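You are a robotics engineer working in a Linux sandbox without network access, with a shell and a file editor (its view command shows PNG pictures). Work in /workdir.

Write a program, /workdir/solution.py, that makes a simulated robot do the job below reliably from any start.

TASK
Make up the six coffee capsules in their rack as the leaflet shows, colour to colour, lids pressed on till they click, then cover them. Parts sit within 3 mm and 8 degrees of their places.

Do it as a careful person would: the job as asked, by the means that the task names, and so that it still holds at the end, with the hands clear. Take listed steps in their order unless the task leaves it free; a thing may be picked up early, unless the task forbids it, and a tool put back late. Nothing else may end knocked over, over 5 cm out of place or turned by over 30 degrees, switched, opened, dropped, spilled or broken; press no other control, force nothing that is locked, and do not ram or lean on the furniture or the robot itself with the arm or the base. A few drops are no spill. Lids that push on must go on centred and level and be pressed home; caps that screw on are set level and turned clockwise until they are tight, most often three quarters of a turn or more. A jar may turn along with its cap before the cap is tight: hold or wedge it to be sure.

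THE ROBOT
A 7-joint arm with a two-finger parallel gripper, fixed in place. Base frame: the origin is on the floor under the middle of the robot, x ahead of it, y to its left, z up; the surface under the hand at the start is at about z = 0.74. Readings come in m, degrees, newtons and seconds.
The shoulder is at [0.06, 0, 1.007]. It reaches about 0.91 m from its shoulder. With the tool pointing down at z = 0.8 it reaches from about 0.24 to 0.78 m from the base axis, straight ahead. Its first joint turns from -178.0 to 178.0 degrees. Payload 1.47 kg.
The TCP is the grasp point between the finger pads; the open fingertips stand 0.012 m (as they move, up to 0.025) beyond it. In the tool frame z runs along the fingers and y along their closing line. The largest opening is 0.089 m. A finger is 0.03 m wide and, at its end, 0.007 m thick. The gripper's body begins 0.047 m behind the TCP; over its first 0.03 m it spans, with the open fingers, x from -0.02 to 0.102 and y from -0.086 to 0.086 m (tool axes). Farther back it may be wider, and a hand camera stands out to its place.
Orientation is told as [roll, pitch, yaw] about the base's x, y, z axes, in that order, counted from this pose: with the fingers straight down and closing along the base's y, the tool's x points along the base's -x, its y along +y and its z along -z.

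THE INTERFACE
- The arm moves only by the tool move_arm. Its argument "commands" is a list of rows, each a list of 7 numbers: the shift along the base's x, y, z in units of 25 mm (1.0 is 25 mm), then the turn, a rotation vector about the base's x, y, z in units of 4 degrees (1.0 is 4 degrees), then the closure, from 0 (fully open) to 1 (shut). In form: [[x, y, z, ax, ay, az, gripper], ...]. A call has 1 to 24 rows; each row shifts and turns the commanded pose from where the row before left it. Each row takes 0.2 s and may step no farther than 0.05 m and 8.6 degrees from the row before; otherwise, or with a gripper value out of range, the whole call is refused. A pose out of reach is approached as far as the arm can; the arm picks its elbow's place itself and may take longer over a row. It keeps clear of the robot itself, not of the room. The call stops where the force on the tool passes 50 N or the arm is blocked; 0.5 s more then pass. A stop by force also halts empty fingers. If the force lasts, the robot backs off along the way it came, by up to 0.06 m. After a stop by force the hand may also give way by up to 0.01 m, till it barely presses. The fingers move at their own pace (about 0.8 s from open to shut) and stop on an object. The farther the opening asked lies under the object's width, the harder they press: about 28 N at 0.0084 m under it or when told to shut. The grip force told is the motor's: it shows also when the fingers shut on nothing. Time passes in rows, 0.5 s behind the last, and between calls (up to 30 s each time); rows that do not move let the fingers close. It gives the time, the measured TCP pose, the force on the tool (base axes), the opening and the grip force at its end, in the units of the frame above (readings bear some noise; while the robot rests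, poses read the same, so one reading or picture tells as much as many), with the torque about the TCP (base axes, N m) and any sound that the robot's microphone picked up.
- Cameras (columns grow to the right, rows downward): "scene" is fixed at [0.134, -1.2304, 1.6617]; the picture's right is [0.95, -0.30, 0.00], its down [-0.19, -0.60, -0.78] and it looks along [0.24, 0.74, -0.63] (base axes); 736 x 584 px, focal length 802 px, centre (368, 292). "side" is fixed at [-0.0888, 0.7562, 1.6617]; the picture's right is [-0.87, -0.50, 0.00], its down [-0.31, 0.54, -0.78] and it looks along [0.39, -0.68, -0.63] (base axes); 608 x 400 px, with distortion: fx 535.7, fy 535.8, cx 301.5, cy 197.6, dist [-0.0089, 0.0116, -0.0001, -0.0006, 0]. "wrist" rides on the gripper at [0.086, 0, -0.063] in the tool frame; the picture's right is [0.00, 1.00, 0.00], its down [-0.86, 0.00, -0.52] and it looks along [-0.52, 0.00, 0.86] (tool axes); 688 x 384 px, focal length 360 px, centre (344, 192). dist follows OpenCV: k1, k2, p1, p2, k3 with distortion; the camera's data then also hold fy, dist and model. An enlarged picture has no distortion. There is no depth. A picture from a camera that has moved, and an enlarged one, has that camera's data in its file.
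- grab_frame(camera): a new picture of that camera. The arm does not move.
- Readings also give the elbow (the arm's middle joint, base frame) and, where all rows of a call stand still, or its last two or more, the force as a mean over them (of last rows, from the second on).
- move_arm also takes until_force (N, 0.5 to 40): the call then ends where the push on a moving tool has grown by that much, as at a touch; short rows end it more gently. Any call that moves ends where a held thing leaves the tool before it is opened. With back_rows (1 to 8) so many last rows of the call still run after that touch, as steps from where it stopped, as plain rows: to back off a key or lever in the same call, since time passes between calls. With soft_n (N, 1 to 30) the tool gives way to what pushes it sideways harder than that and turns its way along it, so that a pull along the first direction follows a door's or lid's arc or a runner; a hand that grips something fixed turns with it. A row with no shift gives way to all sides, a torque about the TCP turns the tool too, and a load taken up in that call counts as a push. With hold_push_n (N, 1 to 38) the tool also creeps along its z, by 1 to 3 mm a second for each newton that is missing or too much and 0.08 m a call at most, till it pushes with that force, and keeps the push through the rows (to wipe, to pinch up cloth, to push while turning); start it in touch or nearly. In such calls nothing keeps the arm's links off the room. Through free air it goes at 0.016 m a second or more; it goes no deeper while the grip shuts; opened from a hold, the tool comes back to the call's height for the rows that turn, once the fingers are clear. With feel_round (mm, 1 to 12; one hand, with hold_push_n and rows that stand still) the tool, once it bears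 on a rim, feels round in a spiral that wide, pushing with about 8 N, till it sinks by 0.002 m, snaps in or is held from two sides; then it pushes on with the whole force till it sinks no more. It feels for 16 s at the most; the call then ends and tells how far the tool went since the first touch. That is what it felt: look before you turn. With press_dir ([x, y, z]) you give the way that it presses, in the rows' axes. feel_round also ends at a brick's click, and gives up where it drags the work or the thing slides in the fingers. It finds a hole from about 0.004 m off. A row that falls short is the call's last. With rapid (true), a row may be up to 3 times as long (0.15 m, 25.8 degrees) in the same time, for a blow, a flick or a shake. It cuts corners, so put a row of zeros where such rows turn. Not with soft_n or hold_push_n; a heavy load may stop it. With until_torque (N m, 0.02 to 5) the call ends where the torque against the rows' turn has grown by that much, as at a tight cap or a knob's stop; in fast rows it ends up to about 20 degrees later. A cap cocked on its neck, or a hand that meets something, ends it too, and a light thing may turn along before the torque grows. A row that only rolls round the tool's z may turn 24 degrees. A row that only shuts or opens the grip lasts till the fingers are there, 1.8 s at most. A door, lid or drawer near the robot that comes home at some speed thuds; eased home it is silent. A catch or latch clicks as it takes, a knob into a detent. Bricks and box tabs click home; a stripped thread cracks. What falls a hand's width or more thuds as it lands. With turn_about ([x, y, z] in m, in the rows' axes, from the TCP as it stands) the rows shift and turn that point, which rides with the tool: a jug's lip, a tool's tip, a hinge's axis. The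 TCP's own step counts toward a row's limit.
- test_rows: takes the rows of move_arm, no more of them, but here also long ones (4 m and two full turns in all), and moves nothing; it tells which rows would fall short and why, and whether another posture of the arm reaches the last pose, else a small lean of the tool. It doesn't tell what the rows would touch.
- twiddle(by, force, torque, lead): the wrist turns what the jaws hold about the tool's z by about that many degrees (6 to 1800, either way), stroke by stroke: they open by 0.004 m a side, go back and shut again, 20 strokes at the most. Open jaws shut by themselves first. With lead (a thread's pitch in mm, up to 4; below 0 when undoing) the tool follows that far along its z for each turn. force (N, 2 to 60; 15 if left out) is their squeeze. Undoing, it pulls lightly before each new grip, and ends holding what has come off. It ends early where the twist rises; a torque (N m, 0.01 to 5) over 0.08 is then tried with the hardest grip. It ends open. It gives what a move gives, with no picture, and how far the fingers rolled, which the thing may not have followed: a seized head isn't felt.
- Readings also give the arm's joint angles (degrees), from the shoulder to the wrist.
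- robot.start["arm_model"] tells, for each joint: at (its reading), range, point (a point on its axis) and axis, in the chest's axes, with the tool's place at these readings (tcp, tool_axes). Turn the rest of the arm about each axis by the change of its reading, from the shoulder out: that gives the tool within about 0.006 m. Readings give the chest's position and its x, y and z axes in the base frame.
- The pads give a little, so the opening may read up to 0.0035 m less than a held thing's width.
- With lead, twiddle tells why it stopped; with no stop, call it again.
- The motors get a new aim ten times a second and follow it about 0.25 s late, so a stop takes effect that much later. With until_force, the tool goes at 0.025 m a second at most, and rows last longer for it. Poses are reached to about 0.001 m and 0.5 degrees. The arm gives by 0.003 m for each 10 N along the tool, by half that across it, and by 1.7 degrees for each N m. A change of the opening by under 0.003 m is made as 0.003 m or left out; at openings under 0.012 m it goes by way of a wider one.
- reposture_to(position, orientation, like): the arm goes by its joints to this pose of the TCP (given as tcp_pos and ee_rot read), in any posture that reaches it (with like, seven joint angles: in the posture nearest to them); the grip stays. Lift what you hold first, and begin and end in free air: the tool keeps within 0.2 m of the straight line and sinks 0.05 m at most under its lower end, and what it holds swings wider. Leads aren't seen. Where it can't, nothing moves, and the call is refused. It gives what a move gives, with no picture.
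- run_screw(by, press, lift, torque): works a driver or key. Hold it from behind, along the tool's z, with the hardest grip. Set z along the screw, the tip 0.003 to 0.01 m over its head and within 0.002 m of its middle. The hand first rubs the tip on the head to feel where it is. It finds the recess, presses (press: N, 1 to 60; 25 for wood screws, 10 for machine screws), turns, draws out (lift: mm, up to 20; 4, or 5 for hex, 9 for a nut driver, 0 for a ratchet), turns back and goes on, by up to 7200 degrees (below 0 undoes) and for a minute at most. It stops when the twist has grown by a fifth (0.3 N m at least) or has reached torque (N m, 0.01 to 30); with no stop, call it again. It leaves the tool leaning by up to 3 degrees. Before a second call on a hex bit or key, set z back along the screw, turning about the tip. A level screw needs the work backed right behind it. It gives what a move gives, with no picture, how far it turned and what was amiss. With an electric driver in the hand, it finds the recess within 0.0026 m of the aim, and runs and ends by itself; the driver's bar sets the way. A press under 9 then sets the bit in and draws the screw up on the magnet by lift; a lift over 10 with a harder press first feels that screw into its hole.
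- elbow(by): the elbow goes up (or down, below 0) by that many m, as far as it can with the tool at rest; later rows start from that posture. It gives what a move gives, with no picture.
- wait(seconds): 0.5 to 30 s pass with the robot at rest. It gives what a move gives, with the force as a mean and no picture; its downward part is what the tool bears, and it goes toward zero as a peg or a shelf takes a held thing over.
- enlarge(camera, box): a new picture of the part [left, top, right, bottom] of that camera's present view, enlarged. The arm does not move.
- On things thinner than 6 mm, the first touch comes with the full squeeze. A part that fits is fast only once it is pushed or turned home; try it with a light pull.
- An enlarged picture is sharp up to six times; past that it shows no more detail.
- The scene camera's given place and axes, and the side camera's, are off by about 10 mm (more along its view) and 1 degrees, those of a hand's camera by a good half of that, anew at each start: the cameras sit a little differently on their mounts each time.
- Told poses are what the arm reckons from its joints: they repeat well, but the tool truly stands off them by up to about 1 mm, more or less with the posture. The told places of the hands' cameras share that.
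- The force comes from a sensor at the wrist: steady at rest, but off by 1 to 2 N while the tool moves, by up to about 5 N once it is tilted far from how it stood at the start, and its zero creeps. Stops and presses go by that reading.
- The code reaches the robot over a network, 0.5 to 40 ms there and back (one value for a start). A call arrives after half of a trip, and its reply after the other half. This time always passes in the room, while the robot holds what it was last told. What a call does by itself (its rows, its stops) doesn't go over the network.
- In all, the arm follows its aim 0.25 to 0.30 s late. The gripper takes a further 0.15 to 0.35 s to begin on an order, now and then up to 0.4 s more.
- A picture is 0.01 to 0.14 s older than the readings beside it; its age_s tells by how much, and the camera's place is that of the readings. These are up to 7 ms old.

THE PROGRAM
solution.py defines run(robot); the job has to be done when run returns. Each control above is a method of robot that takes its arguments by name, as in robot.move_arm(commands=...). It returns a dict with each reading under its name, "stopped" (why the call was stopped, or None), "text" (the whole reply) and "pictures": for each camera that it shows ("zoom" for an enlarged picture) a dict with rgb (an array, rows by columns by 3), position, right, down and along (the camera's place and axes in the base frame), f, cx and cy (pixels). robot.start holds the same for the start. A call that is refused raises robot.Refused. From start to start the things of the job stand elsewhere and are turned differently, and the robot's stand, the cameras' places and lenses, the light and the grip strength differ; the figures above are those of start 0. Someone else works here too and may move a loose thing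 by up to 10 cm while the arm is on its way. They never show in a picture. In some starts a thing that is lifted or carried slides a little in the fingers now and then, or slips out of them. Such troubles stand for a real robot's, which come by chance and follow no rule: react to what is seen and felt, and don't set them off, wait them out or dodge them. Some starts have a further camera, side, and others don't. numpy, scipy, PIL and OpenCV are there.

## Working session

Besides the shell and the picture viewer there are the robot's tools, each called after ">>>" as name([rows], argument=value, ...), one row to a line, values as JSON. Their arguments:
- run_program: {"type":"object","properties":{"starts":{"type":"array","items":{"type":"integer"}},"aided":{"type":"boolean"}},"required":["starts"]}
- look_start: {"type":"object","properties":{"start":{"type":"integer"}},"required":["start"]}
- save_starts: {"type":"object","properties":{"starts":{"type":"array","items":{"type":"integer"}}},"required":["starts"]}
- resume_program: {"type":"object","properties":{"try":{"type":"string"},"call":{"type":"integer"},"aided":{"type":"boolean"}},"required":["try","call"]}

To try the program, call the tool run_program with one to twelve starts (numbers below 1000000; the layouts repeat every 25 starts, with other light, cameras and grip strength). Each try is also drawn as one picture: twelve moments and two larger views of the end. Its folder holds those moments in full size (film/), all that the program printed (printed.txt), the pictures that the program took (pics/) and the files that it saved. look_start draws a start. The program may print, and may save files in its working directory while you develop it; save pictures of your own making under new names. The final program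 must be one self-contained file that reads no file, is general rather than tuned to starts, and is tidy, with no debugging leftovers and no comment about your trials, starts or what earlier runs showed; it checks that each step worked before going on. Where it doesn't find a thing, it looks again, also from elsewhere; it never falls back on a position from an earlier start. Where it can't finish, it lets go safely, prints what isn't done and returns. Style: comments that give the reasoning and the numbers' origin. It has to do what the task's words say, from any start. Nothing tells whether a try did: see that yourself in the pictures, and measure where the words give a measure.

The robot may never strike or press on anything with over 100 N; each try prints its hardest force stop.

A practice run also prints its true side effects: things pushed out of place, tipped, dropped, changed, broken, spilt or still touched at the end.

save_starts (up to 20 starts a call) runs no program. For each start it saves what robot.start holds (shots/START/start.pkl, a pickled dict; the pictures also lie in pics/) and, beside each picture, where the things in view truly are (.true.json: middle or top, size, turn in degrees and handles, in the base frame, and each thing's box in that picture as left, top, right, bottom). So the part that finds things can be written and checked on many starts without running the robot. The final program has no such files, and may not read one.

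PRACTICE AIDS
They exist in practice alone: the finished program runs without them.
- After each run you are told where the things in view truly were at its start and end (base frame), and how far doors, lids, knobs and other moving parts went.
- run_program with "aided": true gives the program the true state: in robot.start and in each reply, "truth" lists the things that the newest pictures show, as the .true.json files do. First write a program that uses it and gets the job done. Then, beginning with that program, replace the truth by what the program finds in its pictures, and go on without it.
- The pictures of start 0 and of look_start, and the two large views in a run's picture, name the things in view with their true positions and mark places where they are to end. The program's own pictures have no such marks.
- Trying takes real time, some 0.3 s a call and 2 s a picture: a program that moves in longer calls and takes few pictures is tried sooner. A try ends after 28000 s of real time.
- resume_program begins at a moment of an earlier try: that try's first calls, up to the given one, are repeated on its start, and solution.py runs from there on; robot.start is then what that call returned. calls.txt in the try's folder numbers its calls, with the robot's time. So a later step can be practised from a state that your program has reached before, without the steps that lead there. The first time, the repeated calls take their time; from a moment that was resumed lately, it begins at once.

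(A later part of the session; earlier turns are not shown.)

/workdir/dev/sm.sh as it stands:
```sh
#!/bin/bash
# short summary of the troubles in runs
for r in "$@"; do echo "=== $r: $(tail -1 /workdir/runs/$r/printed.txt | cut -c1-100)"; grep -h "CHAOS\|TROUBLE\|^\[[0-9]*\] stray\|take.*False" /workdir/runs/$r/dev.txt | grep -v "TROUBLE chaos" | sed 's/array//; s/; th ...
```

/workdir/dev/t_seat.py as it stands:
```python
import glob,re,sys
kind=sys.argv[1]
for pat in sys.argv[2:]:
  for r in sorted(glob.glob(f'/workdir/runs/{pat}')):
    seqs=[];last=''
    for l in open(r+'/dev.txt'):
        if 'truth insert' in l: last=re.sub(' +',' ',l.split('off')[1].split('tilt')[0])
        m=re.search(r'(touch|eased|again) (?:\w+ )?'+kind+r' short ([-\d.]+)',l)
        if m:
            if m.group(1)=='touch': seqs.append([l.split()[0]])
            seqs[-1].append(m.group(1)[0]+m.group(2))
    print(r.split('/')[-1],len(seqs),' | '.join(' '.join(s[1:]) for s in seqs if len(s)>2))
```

>>> run_program(starts=[50,54,56,57,59,60], aided=true)

```text
start 50: the program ran to its end; ended at 539 s after 424 calls; force stops 0; side effects: none; picture: runs/028_start50/film.png
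truly, at the start (base frame, m): red capsule cup middle [0.425, 0.173, 0.753], turned 86.0 degrees; red coffee pad middle [0.322, 0.054, 0.749], turned 12.0 degrees; red capsule cup middle [0.569, -0.007, 0.753], turned 32.0 degrees; red coffee pad middle [0.628, 0.064, 0.749], turned -147.0 degrees; gold capsule cup middle [0.438, 0.031, 0.753], turned -86.0 degrees; gold coffee pad middle [0.227, -0.245, 0.749], turned 164.0 degrees; gold capsule cup middle [0.287, -0.09, 0.753], turned -67.0 degrees; gold coffee pad middle [0.356, 0.109, 0.749], turned -95.0 degrees; teal capsule cup middle [0.503, 0.159, 0.753], turned -46.0 degrees; teal coffee pad middle [0.397, 0.275, 0.749], turned -163.0 degrees; teal capsule cup middle [0.593, -0.192, 0.753], turned 50.0 degrees; teal coffee pad middle [0.377, -0.012, 0.749], turned -59.0 degrees; clear cover middle [0.536, -0.569, 0.769], turned 87.0 degrees; red capsule lid middle [0.431, -0.394, 0.745], turned 23.0 degrees; red capsule lid middle [0.306, -0.398, 0.745], turned 90.0 degrees; gold capsule lid middle [0.308, -0.487, 0.745], turned -178.0 degrees
truly, at the end (base frame, m): red capsule cup middle [0.475, -0.134, 0.763], turned 42.0 degrees; red coffee pad middle [0.474, -0.134, 0.763], turned -19.0 degrees; red capsule cup middle [0.415, -0.134, 0.763], turned 13.0 degrees; red coffee pad middle [0.415, -0.134, 0.763], turned -171.0 degrees; gold capsule cup middle [0.416, -0.2, 0.763], turned -118.0 degrees; gold coffee pad middle [0.474, -0.198, 0.763], turned -172.0 degrees; gold capsule cup middle [0.475, -0.199, 0.763], turned -72.0 degrees; gold coffee pad middle [0.415, -0.2, 0.763], turned -131.0 degrees; teal capsule cup middle [0.476, -0.267, 0.763], turned -99.0 degrees; teal coffee pad middle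 [0.416, -0.265, 0.763], turned 123.0 degrees; teal capsule cup middle [0.416, -0.266, 0.763], turned 39.0 degrees; teal coffee pad middle [0.477, -0.267, 0.763], turned -89.0 degrees; clear cover middle [0.446, -0.199, 0.779], turned 90.0 degrees; red capsule lid middle [0.415, -0.134, 0.775], turned 49.0 degrees; red capsule lid middle [0.475, -0.134, 0.775], turned 131.0 degrees; gold capsule lid middle [0.475, -0.199, 0.775], turned -141.0 degrees
Done: six cups, pads and clicked lids are in the rack, under the cover.

start 54: the program ran to its end; ended at 597 s after 472 calls; force stops 0; side effects: none; picture: runs/028_start54/film.png
truly, at the start (base frame, m): red capsule cup middle [0.138, 0.628, 0.753], turned 31.0 degrees; red coffee pad middle [0.495, 0.677, 0.749], turned -121.0 degrees; red capsule cup middle [0.435, 0.545, 0.753], turned 123.0 degrees; red coffee pad middle [0.356, 0.578, 0.749], turned -137.0 degrees; gold capsule cup middle [0.281, 0.426, 0.753], turned 115.0 degrees; gold coffee pad middle [0.255, 0.372, 0.749], turned -145.0 degrees; gold capsule cup middle [0.334, 0.696, 0.753], turned -113.0 degrees; gold coffee pad middle [0.541, 0.523, 0.749], turned -154.0 degrees; teal capsule cup middle [0.316, 0.326, 0.753], turned 95.0 degrees; teal coffee pad middle [0.202, 0.426, 0.749], turned -39.0 degrees; teal capsule cup middle [0.206, 0.61, 0.753], turned -53.0 degrees; teal coffee pad middle [0.247, 0.475, 0.749], turned 76.0 degrees; clear cover middle [0.812, 0.272, 0.769], turned -52.0 degrees; red capsule lid middle [0.64, 0.074, 0.745], turned -157.0 degrees; red capsule lid middle [0.484, 0.124, 0.745], turned -23.0 degrees; gold capsule lid middle [0.709, 0.141, 0.745], turned -87.0 degrees
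truly, at the end (base frame, m): red capsule cup middle [0.501, 0.453, 0.763], turned -6.0 degrees; red coffee pad middle [0.46, 0.411, 0.763], turned -62.0 degrees; red capsule cup middle [0.459, 0.41, 0.763], turned 117.0 degrees; red coffee pad middle [0.501, 0.453, 0.763], turned -153.0 degrees; gold capsule cup middle [0.548, 0.406, 0.763], turned 91.0 degrees; gold coffee pad middle [0.548, 0.406, 0.763], turned -172.0 degrees; gold capsule cup middle [0.506, 0.364, 0.763], turned -144.0 degrees; gold coffee pad middle [0.506, 0.365, 0.763], turned -161.0 degrees; teal capsule cup middle [0.595, 0.359, 0.763], turned 76.0 degrees; teal coffee pad middle [0.594, 0.359, 0.763], turned -77.0 degrees; teal capsule cup middle [0.552, 0.317, 0.763], turned -97.0 degrees; teal coffee pad middle [0.552, 0.317, 0.763], turned 45.0 degrees; clear cover middle [0.526, 0.386, 0.779], turned -44.0 degrees; red capsule lid middle [0.459, 0.41, 0.775], turned -119.0 degrees; red capsule lid middle [0.501, 0.453, 0.775], turned 6.0 degrees; gold capsule lid middle [0.506, 0.364, 0.775], turned -60.0 degrees
Done: six cups, pads and clicked lids are in the rack, under the cover.

start 56: the program ran to its end; ended at 621 s after 506 calls; force stops 0; side effects: none; picture: runs/028_start56/film.png
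truly, at the start (base frame, m): red capsule cup middle [0.224, 0.351, 0.753], turned -98.0 degrees; red coffee pad middle [0.352, 0.509, 0.749], turned 33.0 degrees; red capsule cup middle [0.302, 0.568, 0.753], turned -15.0 degrees; red coffee pad middle [0.106, 0.466, 0.749], turned -171.0 degrees; gold capsule cup middle [0.35, 0.8, 0.753], turned 33.0 degrees; gold coffee pad middle [0.263, 0.466, 0.749], turned -19.0 degrees; gold capsule cup middle [0.08, 0.716, 0.753], turned -103.0 degrees; gold coffee pad middle [0.256, 0.402, 0.749], turned -51.0 degrees; teal capsule cup middle [0.321, 0.249, 0.753], turned 10.0 degrees; teal coffee pad middle [0.115, 0.597, 0.749], turned 156.0 degrees; teal capsule cup middle [0.279, 0.667, 0.753], turned 74.0 degrees; teal coffee pad middle [0.252, 0.726, 0.749], turned 132.0 degrees; clear cover middle [0.616, 0.25, 0.769], turned -137.0 degrees; red capsule lid middle [0.412, 0.233, 0.745], turned 14.0 degrees; red capsule lid middle [0.773, 0.15, 0.745], turned -37.0 degrees; gold capsule lid middle [0.492, 0.121, 0.745], turned 125.0 degrees
truly, at the end (base frame, m): red capsule cup middle [0.43, 0.453, 0.763], turned -112.0 degrees; red coffee pad middle [0.388, 0.41, 0.763], turned 23.0 degrees; red capsule cup middle [0.388, 0.411, 0.763], turned -35.0 degrees; red coffee pad middle [0.43, 0.452, 0.763], turned 152.0 degrees; gold capsule cup middle [0.436, 0.365, 0.763], turned -38.0 degrees; gold coffee pad middle [0.435, 0.365, 0.763], turned -39.0 degrees; gold capsule cup middle [0.477, 0.406, 0.763], turned -148.0 degrees; gold coffee pad middle [0.477, 0.407, 0.763], turned -74.0 degrees; teal capsule cup middle [0.524, 0.359, 0.763], turned 4.0 degrees; teal coffee pad middle [0.524, 0.359, 0.763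], turned 110.0 degrees; teal capsule cup middle [0.482, 0.318, 0.763], turned 38.0 degrees; teal coffee pad middle [0.483, 0.318, 0.763], turned 92.0 degrees; clear cover middle [0.456, 0.386, 0.779], turned -45.0 degrees; red capsule lid middle [0.43, 0.453, 0.775], turned 31.0 degrees; red capsule lid middle [0.388, 0.411, 0.775], turned 2.0 degrees; gold capsule lid middle [0.477, 0.406, 0.775], turned 154.0 degrees
Setback: the fingers missed the red cup.
Done: six cups, pads and clicked lids are in the rack, under the cover.

start 57: the program ran to its end; ended at 569 s after 454 calls; force stops 0; side effects: none; picture: runs/028_start57/film.png
truly, at the start (base frame, m): red capsule cup middle [0.221, 0.372, 0.753], turned 68.0 degrees; red coffee pad middle [0.167, 0.328, 0.749], turned 162.0 degrees; red capsule cup middle [0.235, 0.567, 0.753], turned 77.0 degrees; red coffee pad middle [0.291, 0.537, 0.749], turned 41.0 degrees; gold capsule cup middle [0.37, 0.193, 0.753], turned 9.0 degrees; gold coffee pad middle [0.366, 0.483, 0.749], turned -46.0 degrees; gold capsule cup middle [0.415, 0.673, 0.753], turned 66.0 degrees; gold coffee pad middle [0.475, 0.44, 0.749], turned -33.0 degrees; teal capsule cup middle [0.427, 0.496, 0.753], turned -172.0 degrees; teal coffee pad middle [0.161, 0.472, 0.749], turned -36.0 degrees; teal capsule cup middle [0.099, 0.66, 0.753], turned -78.0 degrees; teal coffee pad middle [0.2, 0.431, 0.749], turned -63.0 degrees; clear cover middle [0.8, 0.187, 0.769], turned 116.0 degrees; red capsule lid middle [0.568, 0.031, 0.745], turned -100.0 degrees; red capsule lid middle [0.273, 0.235, 0.745], turned 176.0 degrees; gold capsule lid middle [0.487, 0.047, 0.745], turned 158.0 degrees
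truly, at the end (base frame, m): red capsule cup middle [0.431, 0.382, 0.763], turned 55.0 degrees; red coffee pad middle [0.432, 0.382, 0.763], turned 139.0 degrees; red capsule cup middle [0.389, 0.341, 0.763], turned 51.0 degrees; red coffee pad middle [0.389, 0.341, 0.763], turned 21.0 degrees; gold capsule cup middle [0.477, 0.335, 0.763], turned 16.0 degrees; gold coffee pad middle [0.478, 0.335, 0.763], turned -62.0 degrees; gold capsule cup middle [0.435, 0.294, 0.763], turned 42.0 degrees; gold coffee pad middle [0.436, 0.293, 0.763], turned -37.0 degrees; teal capsule cup middle [0.525, 0.289, 0.763], turned 168.0 degrees; teal coffee pad middle [0.481, 0.247, 0.763], turned -83.0 degrees; teal capsule cup middle [0.482, 0.247, 0.763], turned -134.0 degrees; teal coffee pad middle [0.526, 0.29, 0.763], turned -113.0 degrees; clear cover middle [0.455, 0.315, 0.779], turned 135.0 degrees; red capsule lid middle [0.389, 0.341, 0.775], turned -55.0 degrees; red capsule lid middle [0.431, 0.382, 0.775], turned 174.0 degrees; gold capsule lid middle [0.477, 0.335, 0.775], turned -170.0 degrees
Setback: the arm stopped on its way (stopped in row 9: the held thing left the tool; the commanded pose is now the measured one).
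Done: six cups, pads and clicked lids are in the rack, under the cover.

start 59: the program ran to its end; ended at 544 s after 424 calls; force stops 0; side effects: none; picture: runs/028_start59/film.png
truly, at the start (base frame, m): red capsule cup middle [0.387, 0.506, 0.753], turned -23.0 degrees; red coffee pad middle [0.466, 0.365, 0.749], turned -121.0 degrees; red capsule cup middle [0.394, 0.415, 0.753], turned 119.0 degrees; red coffee pad middle [0.592, 0.232, 0.749], turned 173.0 degrees; gold capsule cup middle [0.394, 0.211, 0.753], turned 84.0 degrees; gold coffee pad middle [0.33, -0.034, 0.749], turned 161.0 degrees; gold capsule cup middle [0.364, 0.084, 0.753], turned -139.0 degrees; gold coffee pad middle [0.535, 0.46, 0.749], turned 140.0 degrees; teal capsule cup middle [0.623, 0.094, 0.753], turned 26.0 degrees; teal coffee pad middle [0.618, 0.306, 0.749], turned -140.0 degrees; teal capsule cup middle [0.433, 0.287, 0.753], turned -77.0 degrees; teal coffee pad middle [0.585, 0.393, 0.749], turned -29.0 degrees; clear cover middle [0.67, -0.211, 0.769], turned -84.0 degrees; red capsule lid middle [0.518, -0.225, 0.745], turned 63.0 degrees; red capsule lid middle [0.33, 0.199, 0.745], turned -76.0 degrees; gold capsule lid middle [0.467, -0.148, 0.745], turned 137.0 degrees
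truly, at the end (base frame, m): red capsule cup middle [0.465, 0.116, 0.763], turned -67.0 degrees; red coffee pad middle [0.526, 0.116, 0.763], turned -154.0 degrees; red capsule cup middle [0.526, 0.116, 0.763], turned 81.0 degrees; red coffee pad middle [0.464, 0.117, 0.763], turned 157.0 degrees; gold capsule cup middle [0.465, 0.05, 0.763], turned 59.0 degrees; gold coffee pad middle [0.525, 0.05, 0.763], turned 176.0 degrees; gold capsule cup middle [0.525, 0.05, 0.763], turned -149.0 degrees; gold coffee pad middle [0.465, 0.05, 0.763], turned 108.0 degrees; teal capsule cup middle [0.465, -0.016, 0.763], turned -115.0 degrees; teal coffee pad middle [0.525, -0.016, 0.763], turned 166.0 degrees; teal capsule cup middle [0.525, -0.015, 0.763], turned -116.0 degrees; teal coffee pad middle [0.465, -0.015, 0.763], turned -67.0 degrees; clear cover middle [0.495, 0.051, 0.779], turned -90.0 degrees; red capsule lid middle [0.465, 0.116, 0.775], turned 104.0 degrees; red capsule lid middle [0.526, 0.116, 0.775], turned -98.0 degrees; gold capsule lid middle [0.465, 0.05, 0.775], turned 164.0 degrees
Done: six cups, pads and clicked lids are in the rack, under the cover.

start 60: the program ran to its end; ended at 535 s after 425 calls; force stops 0; side effects: none; picture: runs/028_start60/film.png
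truly, at the start (base frame, m): red capsule cup middle [0.571, 0.373, 0.753], turned 31.0 degrees; red coffee pad middle [0.298, 0.279, 0.749], turned -64.0 degrees; red capsule cup middle [0.241, 0.418, 0.753], turned 151.0 degrees; red coffee pad middle [0.062, 0.449, 0.749], turned 91.0 degrees; gold capsule cup middle [0.354, 0.353, 0.753], turned 7.0 degrees; gold coffee pad middle [0.129, 0.389, 0.749], turned -69.0 degrees; gold capsule cup middle [0.263, 0.531, 0.753], turned 102.0 degrees; gold coffee pad middle [0.514, 0.467, 0.749], turned -151.0 degrees; teal capsule cup middle [0.376, 0.521, 0.753], turned -85.0 degrees; teal coffee pad middle [0.163, 0.47, 0.749], turned 162.0 degrees; teal capsule cup middle [0.28, 0.373, 0.753], turned 151.0 degrees; teal coffee pad middle [0.403, 0.589, 0.749], turned 76.0 degrees; clear cover middle [0.81, 0.171, 0.769], turned -59.0 degrees; red capsule lid middle [0.644, 0.29, 0.745], turned -108.0 degrees; red capsule lid middle [0.634, 0.093, 0.745], turned 93.0 degrees; gold capsule lid middle [0.418, 0.082, 0.745], turned -120.0 degrees
truly, at the end (base frame, m): red capsule cup middle [0.423, 0.304, 0.763], turned 31.0 degrees; red coffee pad middle [0.466, 0.347, 0.763], turned -75.0 degrees; red capsule cup middle [0.467, 0.348, 0.763], turned 124.0 degrees; red coffee pad middle [0.423, 0.304, 0.763], turned 40.0 degrees; gold capsule cup middle [0.512, 0.3, 0.763], turned -11.0 degrees; gold coffee pad middle [0.512, 0.3, 0.763], turned -112.0 degrees; gold capsule cup middle [0.471, 0.258, 0.763], turned 65.0 degrees; gold coffee pad middle [0.471, 0.259, 0.763], turned -137.0 degrees; teal capsule cup middle [0.516, 0.211, 0.763], turned -117.0 degrees; teal coffee pad middle [0.561, 0.254, 0.763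], turned 107.0 degrees; teal capsule cup middle [0.56, 0.254, 0.763], turned 88.0 degrees; teal coffee pad middle [0.516, 0.211, 0.763], turned 37.0 degrees; clear cover middle [0.491, 0.279, 0.779], turned -45.0 degrees; red capsule lid middle [0.423, 0.304, 0.775], turned -95.0 degrees; red capsule lid middle [0.467, 0.348, 0.775], turned 124.0 degrees; gold capsule lid middle [0.471, 0.258, 0.775], turned -101.0 degrees
Done: six cups, pads and clicked lids are in the rack, under the cover.
```

```bash
cd /workdir/dev; for k in cup pad lid cover; do python3 t_seat.py $k '028*' | awk 'NF>2'; done; ./sm.sh 028_start56 028_start57; grep -h "press first" ../runs/028*/dev.txt | cut -c1-90 | head -40; grep -h "cover after" ../runs/028*/dev.txt | sed 's/np.float64//g; s/array//'
```

```text
028_start50 6 t10.8 e-0.2 | t8.7 e8.5 e-0.6 | t10.2 e-0.6 | t8.9 e7.6 e0.1
028_start54 6 t8.2 e-0.2 | t10.6 e0.2 | t10.2 e-0.4
028_start57 6 t8.9 e8.8 e-0.6 | t10.1 e-0.4
028_start60 6 t8.7 e8.6 e-0.2 | t10.2 e-1.4 | t10.1 e-0.6
028_start50 6 t1.6 e-0.1 | t4.3 e3.8 e-0.7
028_start54 6 t2.1 e-0.3
028_start57 6 t2.2 e-0.0 | t2.7 e-0.4 | t2.9 e-0.1
028_start59 6 t2.0 e0.1
=== 028_start56: Done: six cups, pads and clicked lids are in the rack, under the cover.
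[81] TROUBLE the fingers missed the red cup (tool in rack [ 19. 238. 97.])
=== 028_start57: Done: six cups, pads and clicked lids are in the rack, under the cover.
[321] TROUBLE the arm stopped on its way (stopped in row 9: the held thing left the tool) (tool in rack [-136. -77. 72.])
[265] press first -0.2 last -1.9 push [-4.4  2.7 18. ] True
[294] press first -0.4 last -2.0 push [-6.8  2.1 27.3] True
[322] press first -0.4 last -1.9 push [-5.4  0.5 24.6] True
[349] press first -0.3 last -2.1 push [-3.6  2.4 18.6] True
[375] press first -0.3 last -1.8 push [-2.8  1.1 13.4] True
[404] press first -0.4 last -2.0 push [-5.   2.  20.5] True
[306] press first 0.0 last -1.7 push [-4.6 -4.3 26.2] True
[334] press first 0.2 last -1.4 push [-2.7 -1.5 15. ] True
[364] press first 0.0 last -1.7 push [-4.9 -3.2 23.3] True
[391] press first 0.1 last -1.4 push [-2.4 -2.  14.3] True
[423] press first 0.1 last -1.7 push [-3.3 -2.9 25.9] True
[452] press first 0.2 last -1.5 push [-4.  -2.8 20.8] True
[324] press first 0.2 last -1.9 push [-4.  -5.2 25.2] True
[355] press first 0.0 last -1.9 push [-3.6 -3.5 24.8] True
[386] press first 0.0 last -1.9 push [-4.6 -4.7 26.1] True
[412] press first 0.0 last -1.8 push [-3.2 -2.9 14. ] True
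[439] press first 0.2 last -1.6 push [-3.2 -2.8 14.9] True
[486] press first 0.1 last -2.0 push [-2.6 -4.6 22.6] True
[280] press first -0.1 last -1.7 push [-2.8 -3.3 18.2] True
[310] press first -0.2 last -2.0 push [-4.1 -3.2 25.6] True
[350] press first -0.1 last -1.9 push [-4.  -4.3 20.2] True
[376] press first -0.1 last -1.6 push [-2.8 -2.1 15.5] True
[405] press first -0.2 last -1.9 push [-5.2 -3.8 20.3] True
[433] press first -0.2 last -2.0 push [-3.6 -2.6 21.2] True
[263] press first 0.0 last -1.6 push [-5.1 -0.4 17.8] True
[289] press first 0.1 last -1.6 push [-4.1  0.1 15.9] True
[316] press first 0.0 last -1.6 push [-3.6 -0.6 19.7] True
[345] press first 0.0 last -1.6 push [-6.2 -0.2 25.8] True
[374] press first 0.1 last -1.6 push [-5.4 -1.2 23.8] True
[403] press first 0.2 last -1.9 push [-5.5  0.5 27.3] True
[266] press first 0.2 last -1.7 push [-4.4 -3.1 25.1] True
[291] press first 0.2 last -1.3 push [-2.  -1.5 12.9] True
[317] press first 0.3 last -1.5 push [-3.6 -1.7 11.9] True
[347] press first 0.3 last -1.8 push [-4.9 -3.1 26.3] True
[376] press first 0.1 last -1.6 push [-4.6 -4.5 23.2] True
[405] press first 0.2 last -1.8 push [-5.2 -3.6 26. ] True
[422] cover after (1.0, ([ 0.0013, -0.    ,  0.0353]), 0.35908597366027095)
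[470] cover after (1.0, ([0.0002, 0.0003, 0.0353]), 0.6221526286557975)
[504] cover after (1.0, ([0.0004, 0.0009, 0.0353]), -0.2695075269871552)
[452] cover after (1.0, ([0.0001, 0.0002, 0.0353]), -0.1745935806971204)
[422] cover after (1.0, ([0.0006, 0.0002, 0.0353]), 0.20436663454241)
[423] cover after (1.0, ([ 0.0008, -0.0005,  0.0353]), 0.01730061918192405)
```

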